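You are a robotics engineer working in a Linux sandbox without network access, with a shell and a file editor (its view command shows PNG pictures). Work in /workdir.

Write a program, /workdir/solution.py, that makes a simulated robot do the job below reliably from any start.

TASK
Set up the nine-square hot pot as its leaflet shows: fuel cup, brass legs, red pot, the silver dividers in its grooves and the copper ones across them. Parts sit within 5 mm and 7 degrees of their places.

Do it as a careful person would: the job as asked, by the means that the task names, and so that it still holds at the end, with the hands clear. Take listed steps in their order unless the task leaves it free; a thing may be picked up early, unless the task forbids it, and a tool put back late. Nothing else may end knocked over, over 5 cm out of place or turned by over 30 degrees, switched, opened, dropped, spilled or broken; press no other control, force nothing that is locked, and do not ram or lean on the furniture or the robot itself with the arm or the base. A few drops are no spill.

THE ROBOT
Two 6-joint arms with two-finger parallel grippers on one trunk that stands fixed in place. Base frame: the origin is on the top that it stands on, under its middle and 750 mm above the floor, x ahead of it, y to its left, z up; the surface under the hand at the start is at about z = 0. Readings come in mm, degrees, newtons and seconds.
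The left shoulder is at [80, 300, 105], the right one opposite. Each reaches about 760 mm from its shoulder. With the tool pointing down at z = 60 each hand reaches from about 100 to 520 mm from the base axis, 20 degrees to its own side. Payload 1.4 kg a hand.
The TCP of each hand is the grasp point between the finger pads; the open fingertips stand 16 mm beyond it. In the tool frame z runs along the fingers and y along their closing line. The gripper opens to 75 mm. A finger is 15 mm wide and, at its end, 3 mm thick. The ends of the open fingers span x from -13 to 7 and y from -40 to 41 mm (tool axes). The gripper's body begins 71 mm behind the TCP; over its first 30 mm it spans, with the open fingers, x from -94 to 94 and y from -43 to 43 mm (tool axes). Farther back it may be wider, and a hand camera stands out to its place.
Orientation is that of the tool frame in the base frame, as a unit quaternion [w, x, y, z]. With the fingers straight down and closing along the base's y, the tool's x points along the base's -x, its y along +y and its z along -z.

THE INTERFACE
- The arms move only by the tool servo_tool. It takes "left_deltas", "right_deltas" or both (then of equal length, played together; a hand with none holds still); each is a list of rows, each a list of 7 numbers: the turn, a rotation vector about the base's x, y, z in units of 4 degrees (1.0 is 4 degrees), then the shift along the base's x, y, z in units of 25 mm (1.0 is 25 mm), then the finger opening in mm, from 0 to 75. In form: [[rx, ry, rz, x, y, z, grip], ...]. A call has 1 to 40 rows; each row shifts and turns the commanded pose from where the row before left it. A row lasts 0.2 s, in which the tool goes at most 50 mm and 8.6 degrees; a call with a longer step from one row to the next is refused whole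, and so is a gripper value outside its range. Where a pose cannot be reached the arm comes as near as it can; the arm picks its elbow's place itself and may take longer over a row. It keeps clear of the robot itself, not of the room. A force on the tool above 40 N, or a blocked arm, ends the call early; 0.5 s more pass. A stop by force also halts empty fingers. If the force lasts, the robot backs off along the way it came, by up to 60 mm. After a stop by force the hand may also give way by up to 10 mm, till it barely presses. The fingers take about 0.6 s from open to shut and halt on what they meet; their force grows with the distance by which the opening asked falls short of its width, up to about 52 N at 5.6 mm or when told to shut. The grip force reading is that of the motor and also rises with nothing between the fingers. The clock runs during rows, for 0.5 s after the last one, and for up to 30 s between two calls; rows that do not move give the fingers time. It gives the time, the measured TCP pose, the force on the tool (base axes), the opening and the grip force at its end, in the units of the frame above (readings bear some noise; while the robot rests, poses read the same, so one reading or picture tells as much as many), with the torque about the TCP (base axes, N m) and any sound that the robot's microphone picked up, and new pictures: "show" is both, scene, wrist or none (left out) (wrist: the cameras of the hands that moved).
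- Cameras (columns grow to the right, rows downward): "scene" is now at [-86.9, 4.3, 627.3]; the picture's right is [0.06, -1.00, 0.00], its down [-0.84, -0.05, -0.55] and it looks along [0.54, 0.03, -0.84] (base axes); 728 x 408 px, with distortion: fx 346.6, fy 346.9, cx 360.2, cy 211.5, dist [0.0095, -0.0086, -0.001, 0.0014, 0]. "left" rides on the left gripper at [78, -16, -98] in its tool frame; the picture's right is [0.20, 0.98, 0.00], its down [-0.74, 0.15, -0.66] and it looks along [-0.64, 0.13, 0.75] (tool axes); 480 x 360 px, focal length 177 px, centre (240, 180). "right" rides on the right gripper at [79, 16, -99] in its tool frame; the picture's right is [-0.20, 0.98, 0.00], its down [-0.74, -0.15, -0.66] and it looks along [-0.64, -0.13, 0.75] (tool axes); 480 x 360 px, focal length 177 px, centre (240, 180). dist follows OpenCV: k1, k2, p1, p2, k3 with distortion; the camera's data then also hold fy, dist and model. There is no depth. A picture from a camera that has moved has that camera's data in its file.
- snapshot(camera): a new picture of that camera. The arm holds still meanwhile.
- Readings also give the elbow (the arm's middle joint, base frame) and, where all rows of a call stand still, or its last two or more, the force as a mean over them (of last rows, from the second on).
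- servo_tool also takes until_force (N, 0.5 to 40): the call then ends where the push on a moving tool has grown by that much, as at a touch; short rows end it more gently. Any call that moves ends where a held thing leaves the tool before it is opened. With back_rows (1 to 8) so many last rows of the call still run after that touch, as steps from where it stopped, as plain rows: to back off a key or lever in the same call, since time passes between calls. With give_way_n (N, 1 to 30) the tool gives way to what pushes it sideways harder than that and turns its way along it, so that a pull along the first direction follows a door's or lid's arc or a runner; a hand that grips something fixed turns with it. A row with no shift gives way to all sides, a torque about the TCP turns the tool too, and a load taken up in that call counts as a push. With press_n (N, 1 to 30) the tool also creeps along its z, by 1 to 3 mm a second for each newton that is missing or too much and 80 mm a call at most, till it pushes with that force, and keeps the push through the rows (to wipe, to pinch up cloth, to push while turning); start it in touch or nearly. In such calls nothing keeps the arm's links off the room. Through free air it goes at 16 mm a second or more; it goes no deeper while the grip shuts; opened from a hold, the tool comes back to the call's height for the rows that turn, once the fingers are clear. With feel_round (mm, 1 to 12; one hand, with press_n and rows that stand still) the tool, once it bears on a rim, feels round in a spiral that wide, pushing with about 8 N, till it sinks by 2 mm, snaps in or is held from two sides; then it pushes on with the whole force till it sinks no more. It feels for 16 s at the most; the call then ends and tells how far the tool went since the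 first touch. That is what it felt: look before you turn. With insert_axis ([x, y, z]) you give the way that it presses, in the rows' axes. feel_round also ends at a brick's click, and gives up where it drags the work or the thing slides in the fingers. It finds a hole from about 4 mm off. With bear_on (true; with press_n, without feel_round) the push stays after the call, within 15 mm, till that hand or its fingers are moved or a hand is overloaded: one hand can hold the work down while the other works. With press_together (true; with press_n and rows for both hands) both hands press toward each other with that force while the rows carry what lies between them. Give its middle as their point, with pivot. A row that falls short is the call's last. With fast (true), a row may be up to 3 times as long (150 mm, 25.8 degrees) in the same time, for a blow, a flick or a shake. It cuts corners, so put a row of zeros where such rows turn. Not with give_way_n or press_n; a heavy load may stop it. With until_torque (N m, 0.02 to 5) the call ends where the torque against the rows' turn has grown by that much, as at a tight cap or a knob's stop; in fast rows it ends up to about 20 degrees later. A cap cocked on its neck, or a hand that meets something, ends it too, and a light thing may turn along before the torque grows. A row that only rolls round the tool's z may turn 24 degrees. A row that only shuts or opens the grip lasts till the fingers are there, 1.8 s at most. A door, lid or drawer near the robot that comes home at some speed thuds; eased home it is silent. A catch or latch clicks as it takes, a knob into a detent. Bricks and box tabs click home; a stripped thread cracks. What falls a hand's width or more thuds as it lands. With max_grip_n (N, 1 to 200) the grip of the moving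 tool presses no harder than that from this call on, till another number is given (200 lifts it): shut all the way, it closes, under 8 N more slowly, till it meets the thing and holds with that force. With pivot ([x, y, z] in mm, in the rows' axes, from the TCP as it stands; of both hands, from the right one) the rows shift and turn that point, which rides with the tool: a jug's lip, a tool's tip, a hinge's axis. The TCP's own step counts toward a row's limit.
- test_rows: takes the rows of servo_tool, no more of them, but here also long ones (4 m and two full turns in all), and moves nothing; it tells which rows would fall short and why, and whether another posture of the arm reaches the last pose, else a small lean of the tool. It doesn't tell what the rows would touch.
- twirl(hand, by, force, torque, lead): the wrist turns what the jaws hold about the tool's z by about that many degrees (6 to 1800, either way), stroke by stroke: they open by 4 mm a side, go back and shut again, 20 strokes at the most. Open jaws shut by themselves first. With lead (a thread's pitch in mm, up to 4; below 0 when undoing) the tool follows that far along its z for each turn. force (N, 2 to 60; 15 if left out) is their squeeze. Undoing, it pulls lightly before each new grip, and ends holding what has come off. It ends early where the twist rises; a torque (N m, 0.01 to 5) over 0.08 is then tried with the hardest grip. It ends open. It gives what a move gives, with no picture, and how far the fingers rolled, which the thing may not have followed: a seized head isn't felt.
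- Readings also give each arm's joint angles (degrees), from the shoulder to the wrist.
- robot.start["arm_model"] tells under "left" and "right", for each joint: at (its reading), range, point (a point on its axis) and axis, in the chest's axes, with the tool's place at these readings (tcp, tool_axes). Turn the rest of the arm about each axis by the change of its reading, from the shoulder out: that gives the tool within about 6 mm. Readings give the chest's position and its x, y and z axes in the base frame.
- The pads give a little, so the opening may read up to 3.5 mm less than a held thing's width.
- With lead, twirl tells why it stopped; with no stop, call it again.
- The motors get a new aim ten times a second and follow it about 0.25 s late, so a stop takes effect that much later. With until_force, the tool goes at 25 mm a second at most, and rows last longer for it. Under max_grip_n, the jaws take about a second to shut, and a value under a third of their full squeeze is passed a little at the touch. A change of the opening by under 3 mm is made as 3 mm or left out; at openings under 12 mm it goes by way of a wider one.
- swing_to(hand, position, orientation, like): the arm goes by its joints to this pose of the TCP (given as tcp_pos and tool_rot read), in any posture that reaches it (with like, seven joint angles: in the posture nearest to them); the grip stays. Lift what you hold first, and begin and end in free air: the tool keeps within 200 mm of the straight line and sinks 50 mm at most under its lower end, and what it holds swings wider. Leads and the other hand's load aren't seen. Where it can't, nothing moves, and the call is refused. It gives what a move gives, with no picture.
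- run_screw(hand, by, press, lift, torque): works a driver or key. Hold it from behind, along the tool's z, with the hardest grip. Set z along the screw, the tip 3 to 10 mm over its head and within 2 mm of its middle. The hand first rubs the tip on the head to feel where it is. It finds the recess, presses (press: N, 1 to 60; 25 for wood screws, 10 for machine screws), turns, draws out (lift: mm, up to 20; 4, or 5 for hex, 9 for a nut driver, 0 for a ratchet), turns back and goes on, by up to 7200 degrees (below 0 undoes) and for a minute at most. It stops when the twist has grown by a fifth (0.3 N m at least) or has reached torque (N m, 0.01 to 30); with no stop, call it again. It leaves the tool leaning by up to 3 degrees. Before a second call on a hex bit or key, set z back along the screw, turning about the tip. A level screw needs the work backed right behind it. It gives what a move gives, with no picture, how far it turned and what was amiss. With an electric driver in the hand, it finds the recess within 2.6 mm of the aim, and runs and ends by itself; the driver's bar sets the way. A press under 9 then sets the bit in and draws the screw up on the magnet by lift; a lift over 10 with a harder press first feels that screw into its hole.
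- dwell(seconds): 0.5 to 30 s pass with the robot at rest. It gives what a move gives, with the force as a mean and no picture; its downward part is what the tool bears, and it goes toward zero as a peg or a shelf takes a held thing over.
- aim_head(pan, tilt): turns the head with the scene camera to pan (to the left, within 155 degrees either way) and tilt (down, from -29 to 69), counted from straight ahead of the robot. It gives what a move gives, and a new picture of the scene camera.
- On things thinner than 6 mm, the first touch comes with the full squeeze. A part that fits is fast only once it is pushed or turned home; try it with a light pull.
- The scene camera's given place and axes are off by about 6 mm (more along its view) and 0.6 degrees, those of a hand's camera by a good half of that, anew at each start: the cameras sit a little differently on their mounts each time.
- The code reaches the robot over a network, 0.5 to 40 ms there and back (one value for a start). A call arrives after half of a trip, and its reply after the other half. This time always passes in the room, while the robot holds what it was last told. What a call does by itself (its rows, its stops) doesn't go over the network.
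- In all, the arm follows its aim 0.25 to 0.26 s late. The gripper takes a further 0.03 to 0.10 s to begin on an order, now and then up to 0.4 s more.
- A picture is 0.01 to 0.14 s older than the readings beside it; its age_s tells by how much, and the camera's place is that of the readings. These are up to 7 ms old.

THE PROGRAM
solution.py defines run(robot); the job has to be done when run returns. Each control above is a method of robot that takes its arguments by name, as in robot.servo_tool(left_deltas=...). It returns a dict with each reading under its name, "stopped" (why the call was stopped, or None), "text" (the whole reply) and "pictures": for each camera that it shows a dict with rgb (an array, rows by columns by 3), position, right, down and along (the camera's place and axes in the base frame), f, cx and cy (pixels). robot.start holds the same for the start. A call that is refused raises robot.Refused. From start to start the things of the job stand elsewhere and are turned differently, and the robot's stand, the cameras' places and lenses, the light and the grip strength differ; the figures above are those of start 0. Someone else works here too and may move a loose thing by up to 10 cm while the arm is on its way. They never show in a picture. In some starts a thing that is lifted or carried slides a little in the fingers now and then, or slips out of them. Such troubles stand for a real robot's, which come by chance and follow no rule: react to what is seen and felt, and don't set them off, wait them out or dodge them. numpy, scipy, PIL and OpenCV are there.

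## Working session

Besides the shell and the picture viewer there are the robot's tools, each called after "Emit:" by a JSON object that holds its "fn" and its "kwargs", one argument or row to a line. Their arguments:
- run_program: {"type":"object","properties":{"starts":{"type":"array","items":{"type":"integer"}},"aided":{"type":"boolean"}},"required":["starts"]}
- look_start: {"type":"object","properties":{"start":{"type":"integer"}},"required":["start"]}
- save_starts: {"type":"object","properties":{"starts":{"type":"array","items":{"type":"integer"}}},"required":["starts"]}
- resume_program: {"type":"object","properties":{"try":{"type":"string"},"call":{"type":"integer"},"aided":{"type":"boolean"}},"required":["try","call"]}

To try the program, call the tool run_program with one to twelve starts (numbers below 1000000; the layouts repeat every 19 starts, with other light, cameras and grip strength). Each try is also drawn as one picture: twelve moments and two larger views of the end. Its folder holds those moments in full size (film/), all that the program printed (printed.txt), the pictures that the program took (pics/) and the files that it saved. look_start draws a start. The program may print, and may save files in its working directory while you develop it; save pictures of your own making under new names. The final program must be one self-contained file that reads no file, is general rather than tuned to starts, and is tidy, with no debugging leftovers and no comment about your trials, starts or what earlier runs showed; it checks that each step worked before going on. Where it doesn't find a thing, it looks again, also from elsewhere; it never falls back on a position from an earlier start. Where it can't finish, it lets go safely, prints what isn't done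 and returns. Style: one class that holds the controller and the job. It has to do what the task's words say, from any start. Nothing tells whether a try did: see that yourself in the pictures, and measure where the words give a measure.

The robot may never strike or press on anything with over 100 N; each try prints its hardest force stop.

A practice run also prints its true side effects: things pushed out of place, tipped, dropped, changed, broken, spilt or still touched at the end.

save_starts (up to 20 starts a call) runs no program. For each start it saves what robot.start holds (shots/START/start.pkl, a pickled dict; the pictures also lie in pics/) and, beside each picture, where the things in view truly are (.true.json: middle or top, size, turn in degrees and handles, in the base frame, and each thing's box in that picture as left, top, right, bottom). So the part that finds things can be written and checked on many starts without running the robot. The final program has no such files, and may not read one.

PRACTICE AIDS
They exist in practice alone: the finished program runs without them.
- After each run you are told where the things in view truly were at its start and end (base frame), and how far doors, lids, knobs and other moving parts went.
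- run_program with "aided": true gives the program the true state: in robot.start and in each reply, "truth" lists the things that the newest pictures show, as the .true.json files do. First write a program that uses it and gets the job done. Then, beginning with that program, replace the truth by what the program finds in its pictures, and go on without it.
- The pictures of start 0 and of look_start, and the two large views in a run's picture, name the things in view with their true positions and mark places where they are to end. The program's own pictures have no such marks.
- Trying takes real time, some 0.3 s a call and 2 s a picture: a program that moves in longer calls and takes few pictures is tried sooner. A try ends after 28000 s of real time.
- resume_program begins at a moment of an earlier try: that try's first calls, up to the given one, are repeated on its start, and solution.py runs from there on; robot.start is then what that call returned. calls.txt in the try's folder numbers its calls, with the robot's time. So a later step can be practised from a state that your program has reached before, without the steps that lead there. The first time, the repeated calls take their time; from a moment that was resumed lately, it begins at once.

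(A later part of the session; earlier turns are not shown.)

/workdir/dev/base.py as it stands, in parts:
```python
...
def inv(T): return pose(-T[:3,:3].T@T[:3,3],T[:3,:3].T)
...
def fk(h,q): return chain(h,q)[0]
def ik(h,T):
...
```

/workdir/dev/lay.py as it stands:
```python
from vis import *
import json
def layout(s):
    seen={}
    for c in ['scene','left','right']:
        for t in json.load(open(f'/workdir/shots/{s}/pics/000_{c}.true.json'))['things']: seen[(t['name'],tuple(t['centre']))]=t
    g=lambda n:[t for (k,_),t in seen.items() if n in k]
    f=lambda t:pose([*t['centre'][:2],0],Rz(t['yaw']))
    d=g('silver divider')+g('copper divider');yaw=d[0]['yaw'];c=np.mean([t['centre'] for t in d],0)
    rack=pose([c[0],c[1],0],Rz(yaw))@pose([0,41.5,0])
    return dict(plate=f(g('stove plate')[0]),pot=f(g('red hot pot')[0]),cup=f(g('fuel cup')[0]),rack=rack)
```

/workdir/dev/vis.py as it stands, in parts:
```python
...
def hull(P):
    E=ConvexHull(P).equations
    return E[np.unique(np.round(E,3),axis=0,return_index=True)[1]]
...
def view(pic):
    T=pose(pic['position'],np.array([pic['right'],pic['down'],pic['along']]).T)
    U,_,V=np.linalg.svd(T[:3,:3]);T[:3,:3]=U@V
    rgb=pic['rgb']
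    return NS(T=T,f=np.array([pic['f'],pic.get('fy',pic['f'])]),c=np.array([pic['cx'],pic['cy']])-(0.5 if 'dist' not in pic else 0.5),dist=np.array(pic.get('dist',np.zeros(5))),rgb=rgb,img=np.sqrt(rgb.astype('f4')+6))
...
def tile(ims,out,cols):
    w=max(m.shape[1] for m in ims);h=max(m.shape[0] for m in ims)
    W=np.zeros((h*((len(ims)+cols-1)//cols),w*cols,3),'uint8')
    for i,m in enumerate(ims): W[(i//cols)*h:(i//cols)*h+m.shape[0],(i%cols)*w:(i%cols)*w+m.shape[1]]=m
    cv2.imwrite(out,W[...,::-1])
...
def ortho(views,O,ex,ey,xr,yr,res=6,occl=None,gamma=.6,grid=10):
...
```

View /workdir/dev/b.png

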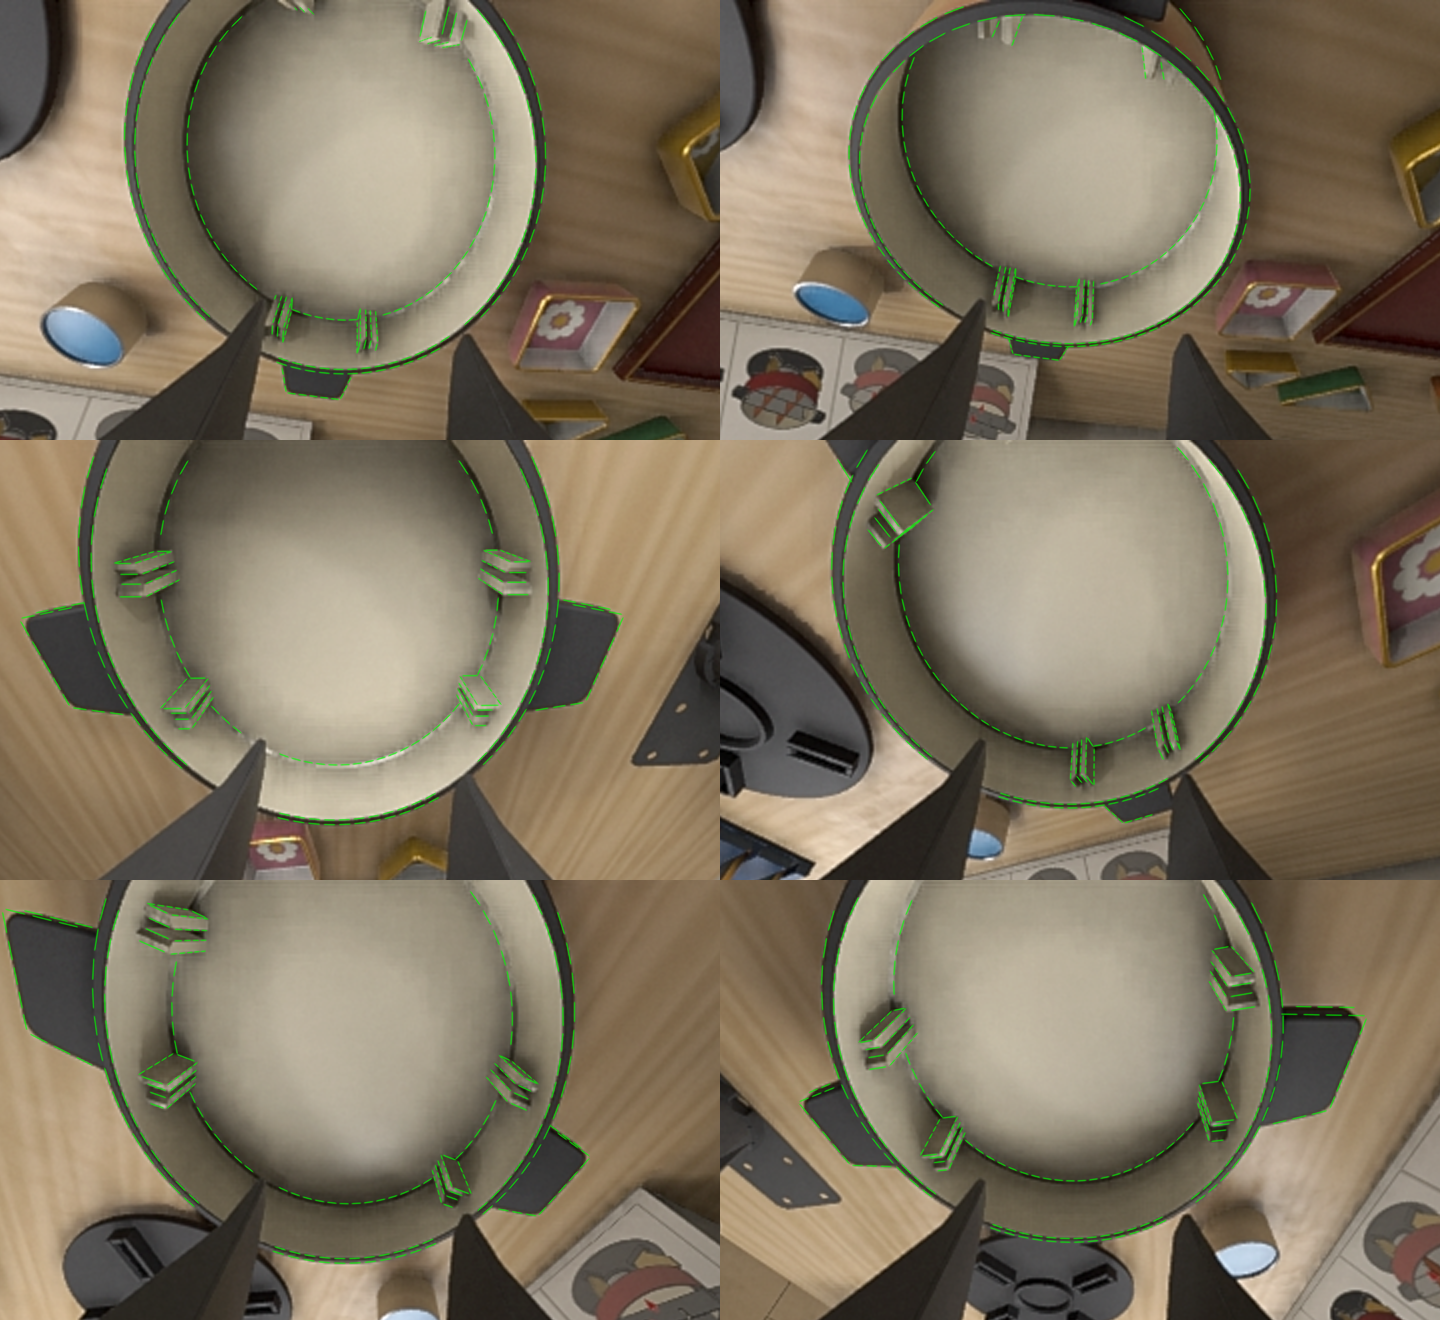

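```bash
cd /workdir/dev; df -h /workdir | tail -1; ls ../runs/005_start17/pics | head -8; python - <<'EOF'
from lay import *
import collections
D=collections.defaultdict(list)
for s in range(19):
    seen={}
    for c in ['scene','left','right']:
        for t in json.load(open(f'/workdir/shots/{s}/pics/000_{c}.true.json'))['things']: seen[(t['name'],tuple(t['centre']))]=t
    Y=layout(s)
    for t in seen.values(): D[t['name']].append((s,t))
for k,v in D.items():
    C=np.array([t['centre'] for s,t in v]);print(k,len(v),C.min(0),C.max(0),v[0][1]['size'],v[0][1]['tilt'],v[0][1].get('foot_top_z'),min(t['yaw'] for s,t in v),max(t['yaw'] for s,t in v))
for s,t in D['square dish']:
    Y=layout(s);print(s,np.array(t['centre'][:2])-Y['pot'][:2,3],end=' ')
print()
for k in D:
    if 'leaflet' in k and 'hot' in k:
        for s,t in D[k]: print(s,t['centre'],t['yaw'],layout(s)['cup'][:2,3])
EOF
```

```text
/dev/vda        252G  1.5G   80G   2% /
000_left.json
000_left.png
000_right.json
000_right.png
000_scene.json
000_scene.png
004_right.json
004_right.png
cast iron stove plate 19 [ 213. -123.   14.] [413.  70.  14.] [206.0, 206.0, 27.0] 0 [0.0, 27.0] -179.0 173.0
fuel cup 19 [427. -97.  19.] [497. 188.  19.] [56.0, 56.0, 38.0] 0 [0.0, 38.0] -104.0 163.0
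brass stove leg 76 [ 299. -420.   54.] [ 505. -114.   54.] [70.0, 7.0, 92.0] 0 [8.0, 100.0] -99.0 -74.0
red hot pot 19 [258. 127.  32.] [386. 317.  32.] [264.0, 201.0, 64.0] 0 [0.0, 64.0] -180.0 6.0
silver divider 38 [ 172. -383.   34.] [ 349. -160.   34.] [176.0, 3.0, 52.0] 0 [8.0, 60.0] -99.0 -74.0
copper divider 38 [ 240. -378.   34.] [ 418. -170.   34.] [176.0, 3.0, 52.0] 0 [8.0, 60.0] -99.0 -74.0
blue drying rack 18 [ 263. -318.   11.] [ 407. -173.   11.] [190.0, 228.0, 22.0] 0 [0.0, 22.0] -99.0 -74.0
end board 18 [ 244. -595.   24.] [ 294. -445.   24.] [67.0, 10.0, 52.0] 0 [-2.0, 50.0] -90.0 -90.0
square dish 19 [337. 328.  14.] [387. 478.  14.] [71.0, 71.0, 28.0] 0 [0.0, 28.0] -84.0 -84.0
grooved side board 29 [ 292. -545.   29.] [ 390. -495.   29.] [170.0, 12.0, 62.0] 0 [-2.0, 60.0] -90.0 -90.0
small triangular dish 9 [257. 342.  14.] [497. 480.  14.] [78.0, 46.0, 28.0] 0 [0.0, 28.0] -170.0 -82.0
ribbed drain board 1 [ 177. -650.   -1.] [ 177. -650.   -1.] [111.0, 51.0, 18.0] 0 [-10.0, 8.0] -86.0 -86.0
green drying rack 1 [ 292. -495.    1.] [ 292. -495.    1.] [180.0, 136.0, 22.0] 0 [-10.0, 12.0] -90.0 -90.0
0 [ 49. 164.] 1 [ 79. 210.] 2 [122. 242.] 3 [  6. 162.] 4 [129. 210.] 5 [ 64. 168.] 6 [  4. 175.] 7 [ 85. 201.] 8 [  1. 194.] 9 [ 41. 183.] 10 [ 61. 161.] 11 [ 60. 169.] 12 [116. 178.] 13 [ 14. 170.] 14 [ 43. 182.] 15 [ 57. 169.] 16 [ 80. 168.] 17 [ 67. 187.] 18 [ 48. 161.] 
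```

```bash
cd /workdir/dev; python - <<'EOF'
from lay import *
ims=[]
for s in (0,2,7,12,1,9):
    d=pickle.load(open(f'../shots/{s}/start.pkl','rb'));v=view(d['pictures']['scene'])
    ims.append(ortho([v],[0,0,0],[0,-1,0],[1,0,0],(-600,600),(0,720),.7,gamma=.7,grid=100))
tile(ims,'a.png',2)
for s in range(19):
    seen={}
    for c in ['scene','left','right']:
        for t in json.load(open(f'/workdir/shots/{s}/pics/000_{c}.true.json'))['things']: seen[t['name']]=t
    Y=layout(s);print(s,seen['square dish']['centre'][:2],{k:np.round(v[:2,3]) for k,v in Y.items()})
EOF
```

```text
0 [387.0, 478.0] {'plate': array([300.,  35.]), 'pot': array([338., 314.]), 'cup': array([482., 125.]), 'rack': array([ 393., -231.])}
1 [387.0, 478.0] {'plate': array([413.,  10.]), 'pot': array([308., 268.]), 'cup': array([497., 165.]), 'rack': array([ 310., -225.])}
2 [387.0, 478.0] {'plate': array([236.,   2.]), 'pot': array([265., 236.]), 'cup': array([464.,  25.]), 'rack': array([ 408., -231.])}
3 [337.0, 428.0] {'plate': array([213., -10.]), 'pot': array([331., 266.]), 'cup': array([432.,  23.]), 'rack': array([ 325., -269.])}
4 [387.0, 478.0] {'plate': array([261.,  30.]), 'pot': array([258., 268.]), 'cup': array([448.,  83.]), 'rack': array([ 346., -208.])}
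5 [387.0, 478.0] {'plate': array([329.,  70.]), 'pot': array([323., 310.]), 'cup': array([484., 108.]), 'rack': array([ 345., -184.])}
6 [387.0, 478.0] {'plate': array([326.,  56.]), 'pot': array([383., 303.]), 'cup': array([489., 152.]), 'rack': array([ 263., -202.])}
7 [387.0, 328.0] {'plate': array([ 298., -123.]), 'pot': array([302., 127.]), 'cup': array([483., -97.]), 'rack': array([ 281., -376.])}
8 [387.0, 478.0] {'plate': array([249.,  38.]), 'pot': array([386., 284.]), 'cup': array([444.,  32.]), 'rack': array([ 292., -215.])}
9 [387.0, 378.0] {'plate': array([237., -61.]), 'pot': array([346., 195.]), 'cup': array([432.,   5.]), 'rack': array([ 362., -318.])}
10 [337.0, 478.0] {'plate': array([268.,  62.]), 'pot': array([276., 317.]), 'cup': array([427., 123.]), 'rack': array([ 292., -173.])}
11 [387.0, 478.0] {'plate': array([262.,  53.]), 'pot': array([327., 309.]), 'cup': array([449., 152.]), 'rack': array([ 384., -212.])}
12 [387.0, 478.0] {'plate': array([316.,  29.]), 'pot': array([271., 300.]), 'cup': array([492., 123.]), 'rack': array([ 348., -229.])}
13 [387.0, 378.0] {'plate': array([339., -68.]), 'pot': array([373., 208.]), 'cup': array([497.,  65.]), 'rack': array([ 323., -312.])}
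14 [387.0, 478.0] {'plate': array([226.,  35.]), 'pot': array([344., 296.]), 'cup': array([472., 119.]), 'rack': array([ 305., -230.])}
15 [387.0, 428.0] {'plate': array([298., -29.]), 'pot': array([330., 259.]), 'cup': array([483.,  30.]), 'rack': array([ 375., -295.])}
16 [387.0, 478.0] {'plate': array([256.,  40.]), 'pot': array([307., 310.]), 'cup': array([495., 188.]), 'rack': array([ 314., -239.])}
17 [387.0, 478.0] {'plate': array([239.,  41.]), 'pot': array([320., 291.]), 'cup': array([439., 116.]), 'rack': array([ 297., -236.])}
18 [387.0, 478.0] {'plate': array([280.,  31.]), 'pot': array([339., 317.]), 'cup': array([481.,  87.]), 'rack': array([ 374., -231.])}/workdir/dev/vis.py:139: RuntimeWarning: All-NaN slice encountered
  im=np.nan_to_num(np.nanmedian(acc,0)).clip(0,255).astype('uint8')
```

View /workdir/dev/a.png

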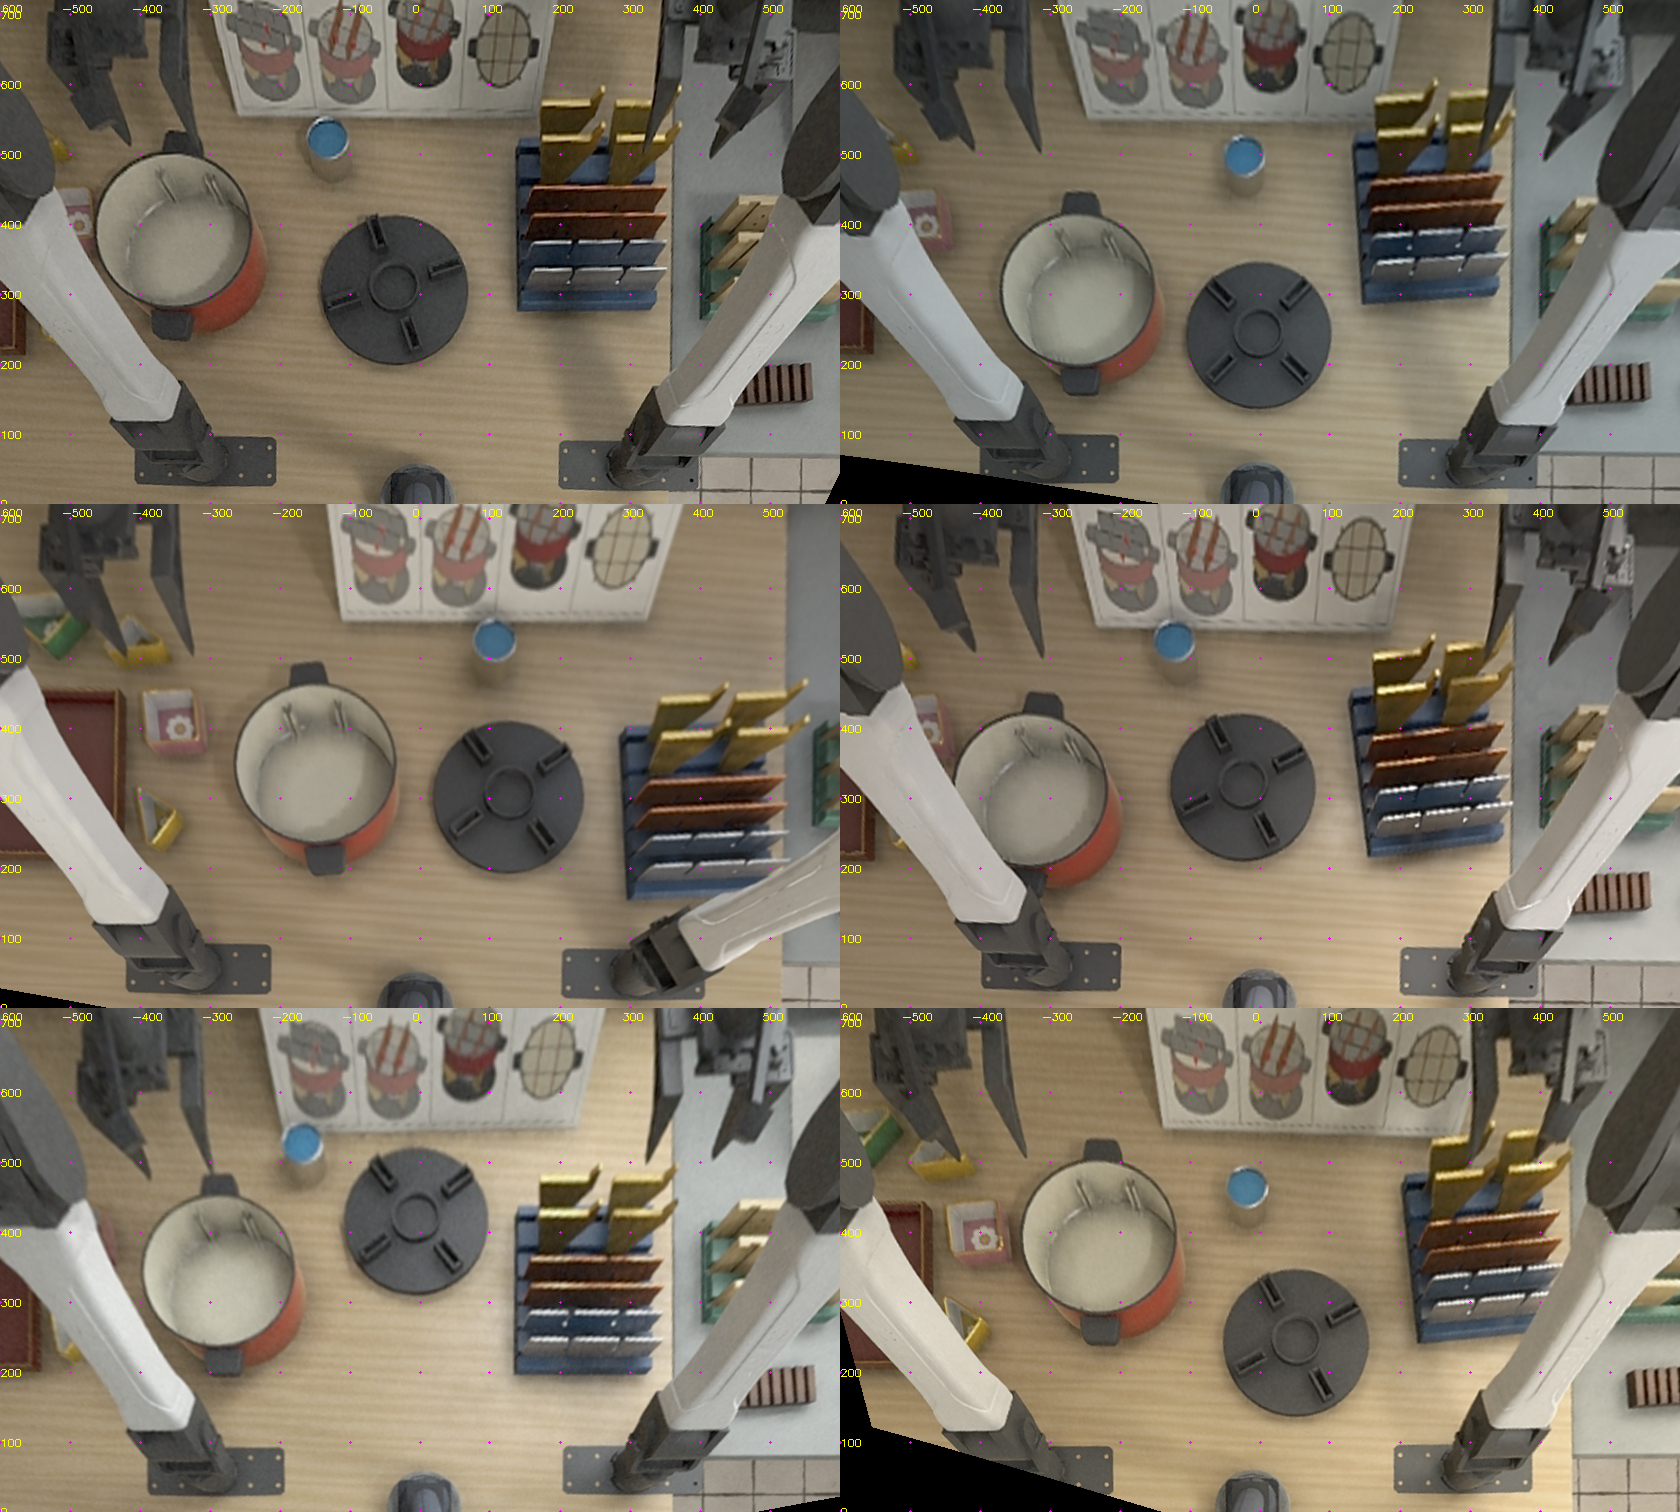

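```bash
mkdir -p /workdir/src; cd /workdir/src; cat > p1.py <<'EOF'
"""Sets up the nine-square hot pot: fuel cup, brass legs, red pot, silver and copper dividers.

The arms' readings are too rough for the fits of this job, so every thing, camera and arm is a
frame in one Kalman filter, which is fed by fitting edge models of the things to the pictures.
Each part is planned, picked, measured in the hand, lined up over its seat, lowered by feel and
checked. Lengths are in mm and angles in degrees; a twist is a shift and a rotation vector (rad).
"""
import itertools
import math
from types import SimpleNamespace as Record

import cv2
import numpy as np
from scipy.ndimage import gaussian_filter1d
from scipy.spatial import ConvexHull


# ---------------------------------------------------------------------------------- rigid motion

def pose(x=0.0, y=0.0, z=0.0, yaw=0.0, pitch=0.0, roll=0.0):
    a, b, c = math.radians(yaw), math.radians(pitch), math.radians(roll)
    ca, sa, cb, sb, cc, sc = (f(v) for v in (a, b, c) for f in (math.cos, math.sin))
    return np.array([[ca * cb, ca * sb * sc - sa * cc, ca * sb * cc + sa * sc, x],
                     [sa * cb, sa * sb * sc + ca * cc, sa * sb * cc - ca * sc, y],
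                     [-sb, cb * sc, cb * cc, z], [0, 0, 0, 1]])


def from_axes(position, axes):
    T = pose(*position)
    u, _, v = np.linalg.svd(np.transpose(axes))
    T[:3, :3] = u @ v
    return T


def from_twist(twist):
    T = np.eye(4)
    T[:3, :3] = cv2.Rodrigues(np.array(twist[3:], float))[0]
    T[:3, 3] = twist[:3]
    return T


def invert(T):
    result = np.eye(4)
    result[:3, :3] = T[:3, :3].T
    result[:3, 3] = -T[:3, 3] @ T[:3, :3]
    return result


def difference(A, B):
    """The shift and the turn, in the parent's axes, that take pose A to pose B."""
    turn = cv2.Rodrigues(B[:3, :3] @ A[:3, :3].T)[0].ravel()
    return np.concatenate([B[:3, 3] - A[:3, 3], turn])


def displaced(T, twist):
    """The pose shifted, and turned about its own origin, in the parent's axes."""
    result = from_twist(twist)
    result[:3, :3] = result[:3, :3] @ T[:3, :3]
    result[:3, 3] += T[:3, 3]
    return result


def size(twist):
    """The length of a twist in mm and its angle in degrees."""
    return np.linalg.norm(twist[:3]), math.degrees(np.linalg.norm(twist[3:]))


def adjoint(T):
    result = np.zeros((6, 6))
    result[:3, :3] = result[3:, 3:] = T[:3, :3]
    result[:3, 3:] = np.cross(T[:3, 3], T[:3, :3].T).T
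    return result


def apply(T, points):
    return points @ T[:3, :3].T + T[:3, 3]


def raised(T, height):
    return pose(z=height) @ T


def spread(x, y, z, roll, pitch, yaw):
    """Standard deviations of a frame's twist, from mm and degrees."""
    return np.array([x, y, z, *np.radians([roll, pitch, yaw])])


# ------------------------------------------------------------------------------------- the robot

SIDE = {'left': 1, 'right': -1}
OTHER = {'left': 'right', 'right': 'left'}
LOW = np.array([-148, -88, 22, -88, 2, -118.0])
HIGH = np.array([173, 118, 175, 88, 178, 118.0])
PARKED = np.array([-40, 0, 92, 78, 90, 0.0])
UPPER_ARM, FOREARM, FOREARM_BEND = 264.0, math.hypot(245, 60), math.degrees(math.atan2(60, 245))
DOWN = pose(pitch=180)
WRIST_TO_TOOL = DOWN @ pose(44, 0, 166.3)
MAST = np.array([[-0.1 * z, 0, z, 55] for z in range(0, 600, 50)])


def links(hand, q):
    """Shoulder, elbow and wrist points, and the tool's pose, at the joint angles q."""
    s = SIDE[hand]
    shoulder = pose(60, 300 * s, 105, yaw=-s * q[0]) @ pose(20, pitch=q[1])
    elbow = shoulder @ pose(z=UPPER_ARM, pitch=q[2] - 90)
    wrist = elbow @ pose(245, 0, 60, pitch=q[3] - 90)
    tool = wrist @ pose(z=-74, roll=s * (q[4] - 90)) @ pose(yaw=s * q[5]) @ WRIST_TO_TOOL
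    return shoulder[:3, 3], elbow[:3, 3], wrist[:3, 3], tool


def forward(hand, q):
    return links(hand, q)[3]


def joints(hand, T):
    """The joint angles for a tool pose; out of reach, the arm is stretched towards it."""
    s = SIDE[hand]
    W = pose(-60, -300 * s, -105) @ T @ invert(WRIST_TO_TOOL)
    azimuth = math.degrees(math.atan2(W[1, 3], W[0, 3]))
    W = pose(yaw=-azimuth) @ W
    pitch = math.atan2(W[0, 2], W[2, 2])
    lean = -math.asin(max(-1.0, min(1.0, W[1, 2])))
    roll = math.atan2(W[1, 0], W[1, 1])
    u, v = W[0, 3] - 20 + 74 * math.sin(pitch), W[2, 3] + 74 * math.cos(pitch)
    cosine = (u * u + v * v - UPPER_ARM ** 2 - FOREARM ** 2) / (2 * UPPER_ARM * FOREARM)
    bend = math.acos(max(-1.0, min(1.0, cosine)))
    sag = math.atan2(FOREARM * math.sin(bend), UPPER_ARM + FOREARM * math.cos(bend))
    q1, q2 = math.degrees(math.atan2(u, v) - sag), math.degrees(bend) + FOREARM_BEND
    return np.array([-s * azimuth, q1, q2, math.degrees(pitch) + 180 - q1 - q2,
                     90 + s * math.degrees(lean), s * math.degrees(roll)])


def room(q):
    """Degrees left to the nearest joint limit."""
    return min((q - LOW).min(), (HIGH - q).min())


def camera_mount(hand):
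    s = SIDE[hand]
    return from_axes([79, -16.4 * s, -99.55],
                     [[.2028 * s, .9792, 0], [-.7382, .1528 * s, -.657], [-.6433, .1333 * s, .7538]])


def hand_balls(hand, opening):
    """Balls (x, y, z, radius) in the tool frame that cover fingers, body and camera."""
    finger = [(4, 12, 3), (-4, 12, 3), (3, 3, 4), (-11, 2, 4), (2, -9, 5), (-21, -9, 5),
              (-1, -22, 8), (-32, -21, 6), (-3, -38, 11), (-44, -35, 7), (-6, -56, 14),
              (-34, -54, 14), (-60, -51, 9), (-76, -63, 10)]
    balls = [(x, s * (opening / 2 + r), z, r) for x, z, r in finger for s in (1, -1)]
    balls += [(x, y, -92, 25) for x in (-76, -44, -12) for y in (-26, 0, 26)]
    balls += [(x, -14 * SIDE[hand], z, r) for x, z, r in ((22, -108, 18), (52, -112, 18), (87, -108, 27))]
    balls += [(-44, 0, -128, 40), (-44, 0, -166, 42)]
    return np.array(balls, float)


# ---------------------------------------------------------------------------------------- shapes

def circle(radius, z, sides):
    angle = np.linspace(0, 2 * np.pi, sides + 1)
    radius *= 1 + (np.pi / sides) ** 2 / 3
    return np.c_[radius * np.cos(angle), radius * np.sin(angle), np.full(sides + 1, z)]


def rectangle(x0, x1, y0, y1, z):
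    return np.array([[x0, y0, z], [x1, y0, z], [x1, y1, z], [x0, y1, z], [x0, y0, z]], float)


def sectors(loops):
    """The convex pieces of a ring whose cross-section runs through the given loops."""
    return [np.concatenate([loop[i:i + 2] for loop in loops]) for i in range(len(loops[0]) - 1)]


def pieces(lines, length=9.0):
    """Polylines cut into short straight pieces, as an array of end-point pairs."""
    result = []
    for line in lines:
        for a, b in zip(np.array(line, float), np.array(line[1:], float)):
            stops = np.linspace(a, b, max(1, round(np.linalg.norm(b - a) / length)) + 1)
            result += zip(stops, stops[1:])
    return np.array(result).reshape(-1, 2, 3)


def shape(lines, solids):
    """A model: edge pieces to be seen, and convex solids (as planes) that hide and obstruct."""
    hulls = [ConvexHull(points).equations for points in solids]
    hulls = [hull[np.unique(hull.round(2), axis=0, return_index=True)[1]] for hull in hulls]
    faces = max(map(len, hulls))
    corners = np.concatenate(solids)
    centre = (corners.min(0) + corners.max(0)) / 2
    return Record(edges=pieces(lines), planes=np.array([np.resize(hull, (faces, 4)) for hull in hulls]),
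                  centre=centre, radius=np.linalg.norm(corners - centre, axis=1).max())


def flat_shape(outline, polygons, thickness):
    def faces(points):
        return [np.array([(x, s * thickness / 2, z) for x, z in points]) for s in (1, -1)]

    front, back = faces(outline + outline[:1])
    return shape([front, back, *zip(front[1:], back[1:])], [np.concatenate(faces(p)) for p in polygons])


def plate_shape():
    disc = [circle(103, z, 64) for z in (12, 0)]
    ring = [(34.4, 12), (34.4, 21), (31.4, 21), (28.9, 18), (28.9, 12)]
    lines = disc + [circle(r, z, 24) for r, z in ring]
    solids = [np.r_[circle(103, 0, 16), circle(103, 12, 16)] * [.99, .99, 1]]
    solids += sectors([circle(r, z, 12) for r, z in ring])
    socket = [(51, 96.2, 9, 12), (51, 96.2, 9, 27), (54.2, 93.2, 5.8, 27), (56.1, 91.1, 3.8, 24),
              (56.1, 91.1, 3.8, 12)]
    for yaw in (45, 135, 225, 315):
        loops = [apply(pose(yaw=yaw), rectangle(a, b, -w, w, z)) for a, b, w, z in socket]
        lines += loops[:4] + list(zip(loops[0][1:], loops[1][1:]))
        solids += sectors(loops)
    return shape(lines, solids)


def cup_shape():
    wall = [(28, 0), (28, 38), (25.8, 38), (25.8, 34.8)]
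    solids = sectors([circle(r, z, 12) for r, z in wall[:3] + [(25.8, 0)]])
    solids.append(np.r_[circle(25.8, 0, 12), circle(25.8, 34.8, 12)])
    return shape([circle(r, z, 24) for r, z in wall], solids)


def pot_shape():
    wall = [(100.6, 5), (100.6, 64), (96.4, 64), (94.5, 6)]
    lines = [circle(r, z, 64) for r, z in wall]
    solids = sectors([circle(r, z, 32) for r, z in wall[:3] + [(96.4, 5)]])
    solids.append(np.r_[circle(96, 0, 16), circle(96, 6, 16)])
    for end in (1, -1):
        handle = np.array([[97, 26.3, 58], [131.2, 20.5, 58], [131.2, -20.5, 58], [97, -26.3, 58]])
        handle = np.r_[handle, handle - [0, 0, 9]] * [end, 1, 1]
        lines += [handle[:4], handle[4:]]
        solids.append(handle)
        for side, (out, lip, inner) in itertools.product((1, -1), ((26.6, 28.7, 30.9), (39, 36.9, 34.7))):
            front = np.array([[79.5, out, 6], [79.5, out, 48], [79.5, lip, 48], [79.5, inner, 44.8],
                              [79.5, inner, 6]])
            back = np.c_[np.sqrt(96.4 ** 2 - front[:, 1] ** 2), front[:, 1:]]
            front, back = front * [end, side, 1], back * [end, side, 1]
            lines += [front[:2], front[3:], back[:2]] + [[front[i], back[i]] for i in (0, 1, 3)]
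            solids.append(np.r_[front, back])
    return shape(lines, solids)


def leg_shape():
    o = [(-17, 0), (17, 0), (17, 19), (39, 64), (39, 92), (35, 92), (28.3, 82), (28.3, 76), (-31.5, 76),
         (-17, 18)]
    polygons = [o[:3] + o[9:], o[2:4] + [(39, 76)] + o[8:], [(39, 75), *o[4:7], (28.3, 75)]]
    return flat_shape(o, polygons, 7)


def divider_shape(slots_up):
    o = [(-88, 0), (88, 0), (88, 47.5), (85.5, 52)]
    for x in (GRID, -GRID):
        o += [(x + 5, 52), (x + 2.1, 46.5), (x + 2.1, 26), (x - 2.1, 26), (x - 2.1, 46.5), (x - 5, 52)]
    o += [(-85.5, 52), (-88, 47.5)]
    polygons = [o[:2] + [(88, 26), (-88, 26)]]
    polygons += [teeth + [(teeth[0][0], 25), (teeth[-1][0], 25)] for teeth in (o[2:6], o[8:12], o[14:])]
    outline, *polygons = [[(x, z if slots_up else 52 - z) for x, z in p] for p in [o] + polygons]
    return flat_shape(outline, polygons, 3)


def rack_shape():
    lines = [rectangle(-95, 95, -114.5, 114.5, z) for z in (0, 8)]
    solids = [np.concatenate(lines)]
    slots = [(-94, 2.1), (-59, 2.1), (-24, 2.1), (11, 2.1), (51.5, 4), (94.5, 4)]
    sides = [-112] + [y + s * w for y, w in slots for s in (-1, 1)] + [112]
    for a, b in zip(sides[::2], sides[1::2]):
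        top = rectangle(-93, 93, a + 1.9 * (a > -112), b - 1.9 * (b < 112), 22)
        waist = rectangle(-93, 93, a, b, 19)
        lines += [top] + [edge for edge in (waist[:2], waist[2:4]) if abs(edge[0, 1]) < 112]
        solids.append(np.r_[top, waist, rectangle(-93, 93, a, b, 8)])
    return shape(lines, solids)


def gripper_shape(hand, opening):
    """The fingers' edges as the hand's own camera sees them, and what hides its view."""
    tip_in, tip_out, knee = (7.16, -.6, 12.09), (7.05, 2.85, 13.23), (7.52, 7.31, -13.48)
    bulge, root, heel = (6.79, 23.81, -50.96), (7.22, 3.63, -57.01), (-4.96, -.47, 11.57)
    ends = {-SIDE[hand]: [(7.14, 25.84, -62.86), (8.47, 4.43, -63.52)], SIDE[hand]: [(6.39, 23.87, -71.49)]}
    wedge = [tip_in, tip_out, knee, bulge, heel, (-5, 3, 12), (7, 0, -72), (7, 27, -72), (-88, 0, -72),
             (-88, 27, -72)]
    lines, solids = [], [np.r_[rectangle(-88, 9, -50, 50, -105), rectangle(-88, 9, -50, 50, -63)]]
    for s, end in ends.items():
        inner = [root, tip_in] + [heel, (-49.7, 2.17, -37.4)] * (opening > 30)
        outer, inner, solid = [(np.array(points) + [0, opening / 2, 0]) * [1, s, 1]
                               for points in ([tip_out, knee, bulge] + end, inner, wedge)]
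        lines += [outer, inner]
        solids.append(solid)
    return shape(lines, solids)


# ---------------------------------------------------------------------------------- the hot pot

def grasp(x, y, z, yaw, tilt):
    """A tool pose on a part, fingers down; with a tilt above zero the camera dips."""
    return pose(x, y, z, yaw=yaw, pitch=-tilt) @ pose(-4) @ DOWN


def flat_grasps(places):
    return [(grasp(x, 0, z, yaw, tilt), cost + ((tilt - 18) / 12) ** 2)
            for x, z, cost in places for yaw in (0, 180) for tilt in range(-15, 61, 5)]


GRID = 32.9
DIVIDER = dict(
    base='pot', width=3, opening=20, squeeze=200, sunk=14, clear=62, hover=65, turns=(0, 180),
    slide=spread(3, .15, 3, .3, 3, .3), play=spread(1, .4, .3, .7, .3, .3))
KINDS = {
    'cup': Record(
        shape=cup_shape(), base='plate', seats=[pose(z=12)], turns=range(0, 360, 20),
        grasps=[(grasp(0, 0, 30, yaw, tilt), ((tilt - 15) / 12) ** 2)
                for yaw in range(0, 360, 20) for tilt in (5, 15, 25, 35)],
        width=56, opening=75, squeeze=25, sunk=0, clear=45, hover=18, entry=9,
        slide=spread(2, .5, 3, 1, 3, .1), play=spread(.6, .6, .2, .2, .2, .1)),
    'leg': Record(
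        shape=leg_shape(), base='plate', turns=(0,),
        seats=[pose(yaw=yaw) @ pose(73.5, 0, 12) for yaw in (45, 135, 225, 315)],
        grasps=flat_grasps([(0, 58, 0), (0, 46, 1)]),
        width=7, opening=26, squeeze=200, sunk=14, clear=50, hover=24, entry=15,
        slide=spread(3, .15, 3, .3, 3, .3), play=spread(.4, .3, .2, 1.2, .7, .5)),
    'pot': Record(
        shape=pot_shape(), base='plate', seats=[pose(z=88)], turns=(0, 90, 180, 270),
        grasps=[(pose(yaw=around) @ grasp(0, 98.5, 45, yaw, tilt), ((tilt - 18) / 12) ** 2)
                for around in range(0, 360, 10) if abs((around + 90) % 180 - 90) <= 50
                for yaw in (0, 180) for tilt in range(0, 41, 10)],
        width=4.2, opening=28, squeeze=200, sunk=0, clear=45, hover=26, entry=16,
        slide=spread(4, .7, 3, 1.5, 3, 3), play=spread(.7, .7, .3, .2, .2, 1)),
    'silver': Record(
        shape=divider_shape(True), seats=[pose(0, y, 6) for y in (GRID, -GRID)], entry=42,
        grasps=flat_grasps([(x, z, abs(x) / 15 + (36 - z) / 10)
                            for x in (0, 14, -14, 52, -52) for z in (36, 24)]), **DIVIDER),
    'copper': Record(
        shape=divider_shape(False), seats=[pose(x, 0, 6, yaw=90) for x in (GRID, -GRID)], entry=58,
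        grasps=flat_grasps([(x, z, abs(x) / 15 + (36 - z) / 10) for x in (0, 8, -8) for z in (36, 28)]),
        **DIVIDER),
}
SHAPES = {'plate': plate_shape(), 'rack': rack_shape(), **{k: spec.shape for k, spec in KINDS.items()}}
RACKED = {'silver 1': (0, -94), 'silver 2': (0, -59), 'copper 1': (0, -24), 'copper 2': (0, 11),
          'leg 1': (-50, 51.5), 'leg 2': (42, 51.5), 'leg 3': (-50, 94.5), 'leg 4': (42, 94.5)}

# For the things on the table: a circle of edge (radius, height), a disc of colour (colour, radius,
# height), and the turn after which the thing looks the same again.
LOOKS = {'plate': Record(rim=(103, 12), disc=('dark', 95, 12), period=90),
         'pot': Record(rim=(98.5, 64), disc=None, period=180),
         'cup': Record(rim=(26, 37), disc=('blue', 22, 35), period=1),
         'rack': Record(rim=None, disc=('blue', 105, 25), period=360)}


def kind_of(name):
    return name.split()[0]


# -------------------------------------------------------------------------------------- pictures

def project(view, points):
    """Pixels of points that are given in the camera's frame."""
    depth = np.maximum(points[..., 2], 1)
    x, y = points[..., 0] / depth, points[..., 1] / depth
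    k1, k2, p1, p2 = view.distortion
    r = np.minimum(x * x + y * y, 3)
    k = 1 + k1 * r + k2 * r * r
    bent = np.stack([x * k + 2 * p1 * x * y + p2 * (r + 2 * x * x),
                     y * k + 2 * p2 * x * y + p1 * (r + 2 * y * y)], -1)
    return bent * view.focal + view.centre


def hidden(points, eye, model, margin):
    """Which points the model's solids, grown by the margin, hide from the eye (all in its frame)."""
    rays = eye - points
    along = np.clip(((model.centre - points) * rays).sum(1) / (rays * rays).sum(1), 0, 1)
    result = np.linalg.norm(points + along[:, None] * rays - model.centre, axis=1) < model.radius + 3
    normals, offsets = model.planes[..., :3], model.planes[..., 3] - margin
    a = np.tensordot(points[result], normals, (1, 2)) + offsets
    b = normals @ eye + offsets
    cut = a / np.where(np.abs(a - b) < 1e-9, 1e-9, a - b)
    enter = np.where(a > 0, np.where(b > 0, 2, cut), 0).max(2)
    leave = np.where((b > 0) & (a <= 0), cut, 1).min(2)
    result[result] = (enter < leave).any(1)
    return result


def scan(view, T, edges, reach):
    """Samples the picture across edge pieces of a thing at pose T in the camera's frame.

    Gives the offsets sampled (px), each piece's contrast at them, its weight, and how far it
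    moves across itself for a twist of the thing.
    """
    ends = project(view, apply(T, edges))
    along = ends[:, 1] - ends[:, 0]
    length = np.linalg.norm(along, axis=1) + 1e-9
    normal = along[:, ::-1] * [-1, 1] / length[:, None]
    offsets = np.arange(-reach - 1, reach + 1.01, 0.5)
    grid = (ends.mean(1)[:, None, None] + along[:, None, None] * np.linspace(-.4, .4, 7)[:, None, None]
            + normal[:, None, None] * offsets[:, None])
    samples = cv2.remap(view.image, grid.astype('f4').reshape(len(edges), -1, 2), None, cv2.INTER_CUBIC,
                        borderMode=cv2.BORDER_REPLICATE).reshape(len(edges), 7, -1, 3).mean(1)
    contrast = np.linalg.norm(samples[:, 2:] - samples[:, :-2], axis=2)
    middle = edges.mean(1)
    seen = apply(T, middle)
    moved = project(view, seen[:, None] + 0.01 * T[:3, :3].T) - project(view, seen)[:, None]
    slope = (moved * normal[:, None]).sum(2) / 0.01
    return offsets[1:-1], contrast, np.minimum(length / 8, 1), np.c_[slope, np.cross(middle, slope)]


def nearest_edges(offsets, contrast, floor, width):
    """For each piece, the offset of the likeliest peak of contrast and how far to trust it."""
    a, b, c = contrast[:, :-2], contrast[:, 1:-1], contrast[:, 2:]
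    peak = (b > a) & (b >= c) & (b > floor)
    place = np.where(peak, offsets[1:-1] + 0.25 * (a - c) / np.minimum(a - 2 * b + c, -1e-6), 0)
    trust = peak * b / (b + 2 * floor) * np.exp(-0.5 * (place / width) ** 2)
    best = np.arange(len(trust)), trust.argmax(1)
    return place[best], trust[best]


def edge_maps(view):
    """For eight directions, how clearly an edge of that direction runs near each pixel."""
    image = cv2.GaussianBlur(view.image, (0, 0), 0.8)
    gx, gy = (cv2.Sobel(image, cv2.CV_32F, *order) / 8 for order in ((1, 0), (0, 1)))
    strength = np.sqrt((gx * gx + gy * gy).sum(2))
    across = np.arctan2(2 * (gx * gy).sum(2), (gx * gx - gy * gy).sum(2)) / 2
    maps = np.array([strength / (strength + view.floor) * np.sin(across - k * np.pi / 8) ** 8
                     for k in range(8)], 'f4')
    maps = np.array([cv2.GaussianBlur(m, (0, 0), 1.2) for m in maps])
    return maps - maps.mean(0)


def colour_map(view, colour):
    r, g, b = cv2.GaussianBlur(view.rgb.astype('f4'), (0, 0), 1).transpose(2, 0, 1)
    if colour == 'blue':
        return np.clip(((b - r) / (b + r + 10) - 0.03) / 0.2, 0, 1)
    return np.clip((0.85 - np.maximum(r, b) / np.median(r)) / 0.3, 0, 1)


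def sample(image, pixels, *index):
    """The image's values at the pixels, and zero outside of it."""
    x, y = np.rint(pixels[..., 0]).astype(int), np.rint(pixels[..., 1]).astype(int)
    inside = (x >= 0) & (y >= 0) & (x < image.shape[-1]) & (y < image.shape[-2])
    return image[(*index, y * inside, x * inside)] * inside


def edge_score(view, maps, camera, edges, places):
    """How well edge pieces match the picture when shifted to each of the places."""
    ends = project(view, apply(invert(camera), edges + places[:, None, None]))
    along = ends[:, :, 1] - ends[:, :, 0]
    direction = np.rint(np.arctan2(along[..., 1], along[..., 0]) * 8 / np.pi).astype(int) % 8
    return sample(maps, ends.mean(2), direction).mean(1)


def lattice(xs, ys):
    return np.array([(x, y, 0) for x in xs for y in ys], float)


EOF
cat > p2.py <<'EOF'
# --------------------------------------------------------------------------------------- the job

STANDING = spread(12, 12, .15, .05, .05, 4)
ARM_PLAY = spread(.6, .6, .5, .12, .12, .15)
IMAGE_JITTER = spread(.1, .1, .1, .03, .03, .03)
GOOD_FIT = 0.6


class HotPot:
    """The controller (estimation, planning, motion) and the job. Trouble raises RuntimeError."""

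    def __init__(self, robot):
        self.robot = robot
        self.reading = robot.start
        self.goal = {hand: self.read_pose(hand) for hand in SIDE}
        self.opening = {hand: min(75.0, self.reading[f'{hand}_gripper_width']) for hand in SIDE}
        self.held = dict.fromkeys(SIDE)
        self.seated = {}
        self.bounds = None
        self.random = np.random.default_rng(0)
        self.frames = {}
        self.state, self.covariance = np.zeros(0), np.zeros((0, 0))
        for hand in SIDE:
            self.attach(f'{hand} base', None, pose(60, 300 * SIDE[hand]), spread(4, 4, 3, .4, .4, .1))
            self.attach(f'{hand} joints', f'{hand} base', None, np.radians([1.2, 1.2, 1.2, 2.2, 1.5, 2.5]))
            self.attach(f'{hand} sag', f'{hand} joints', pose(), np.zeros(6))
            self.attach(hand, f'{hand} sag', pose(), ARM_PLAY)
            self.attach(f'{hand} camera', hand, camera_mount(hand), spread(3, 2.2, 3, .25, .25, .25))
        self.attach('scene camera', None, pose(), np.zeros(6))

    # ---- frames and their uncertainty

    def attach(self, name, parent, rest, sigma):
        """Sets a frame anew, at the given pose in its parent and with the given uncertainty."""
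        if name in self.frames:
            slot = self.frames[name].slot
        else:
            slot = slice(len(self.state), len(self.state) + 6)
            self.state, self.covariance = np.pad(self.state, (0, 6)), np.pad(self.covariance, (0, 6))
        self.frames[name] = Record(parent=parent, rest=rest, slot=slot)
        self.state[slot] = self.covariance[slot] = self.covariance[:, slot] = 0
        self.loosen(name, sigma)

    def loosen(self, name, sigma):
        slot = self.frames[name].slot
        self.covariance[slot, slot] += np.diag(np.square(sigma))

    def local(self, name):
        """A frame's pose in its parent."""
        frame = self.frames[name]
        if frame.rest is not None:
            return frame.rest @ from_twist(self.state[frame.slot])
        hand = kind_of(name)
        q = self.read_joints(hand) + np.degrees(self.state[frame.slot])
        return invert(self.frames[frame.parent].rest) @ forward(hand, q)

    def where(self, name):
        return pose() if name is None else self.where(self.frames[name].parent) @ self.local(name)

    def sensitivity(self, name):
        """The frame's twist in the base frame for each change of the state."""
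        if name is None:
            return np.zeros((6, len(self.state)))
        frame = self.frames[name]
        result = self.sensitivity(frame.parent)
        result[:, frame.slot] = adjoint(self.where(name))
        if frame.rest is None:
            hand = kind_of(name)
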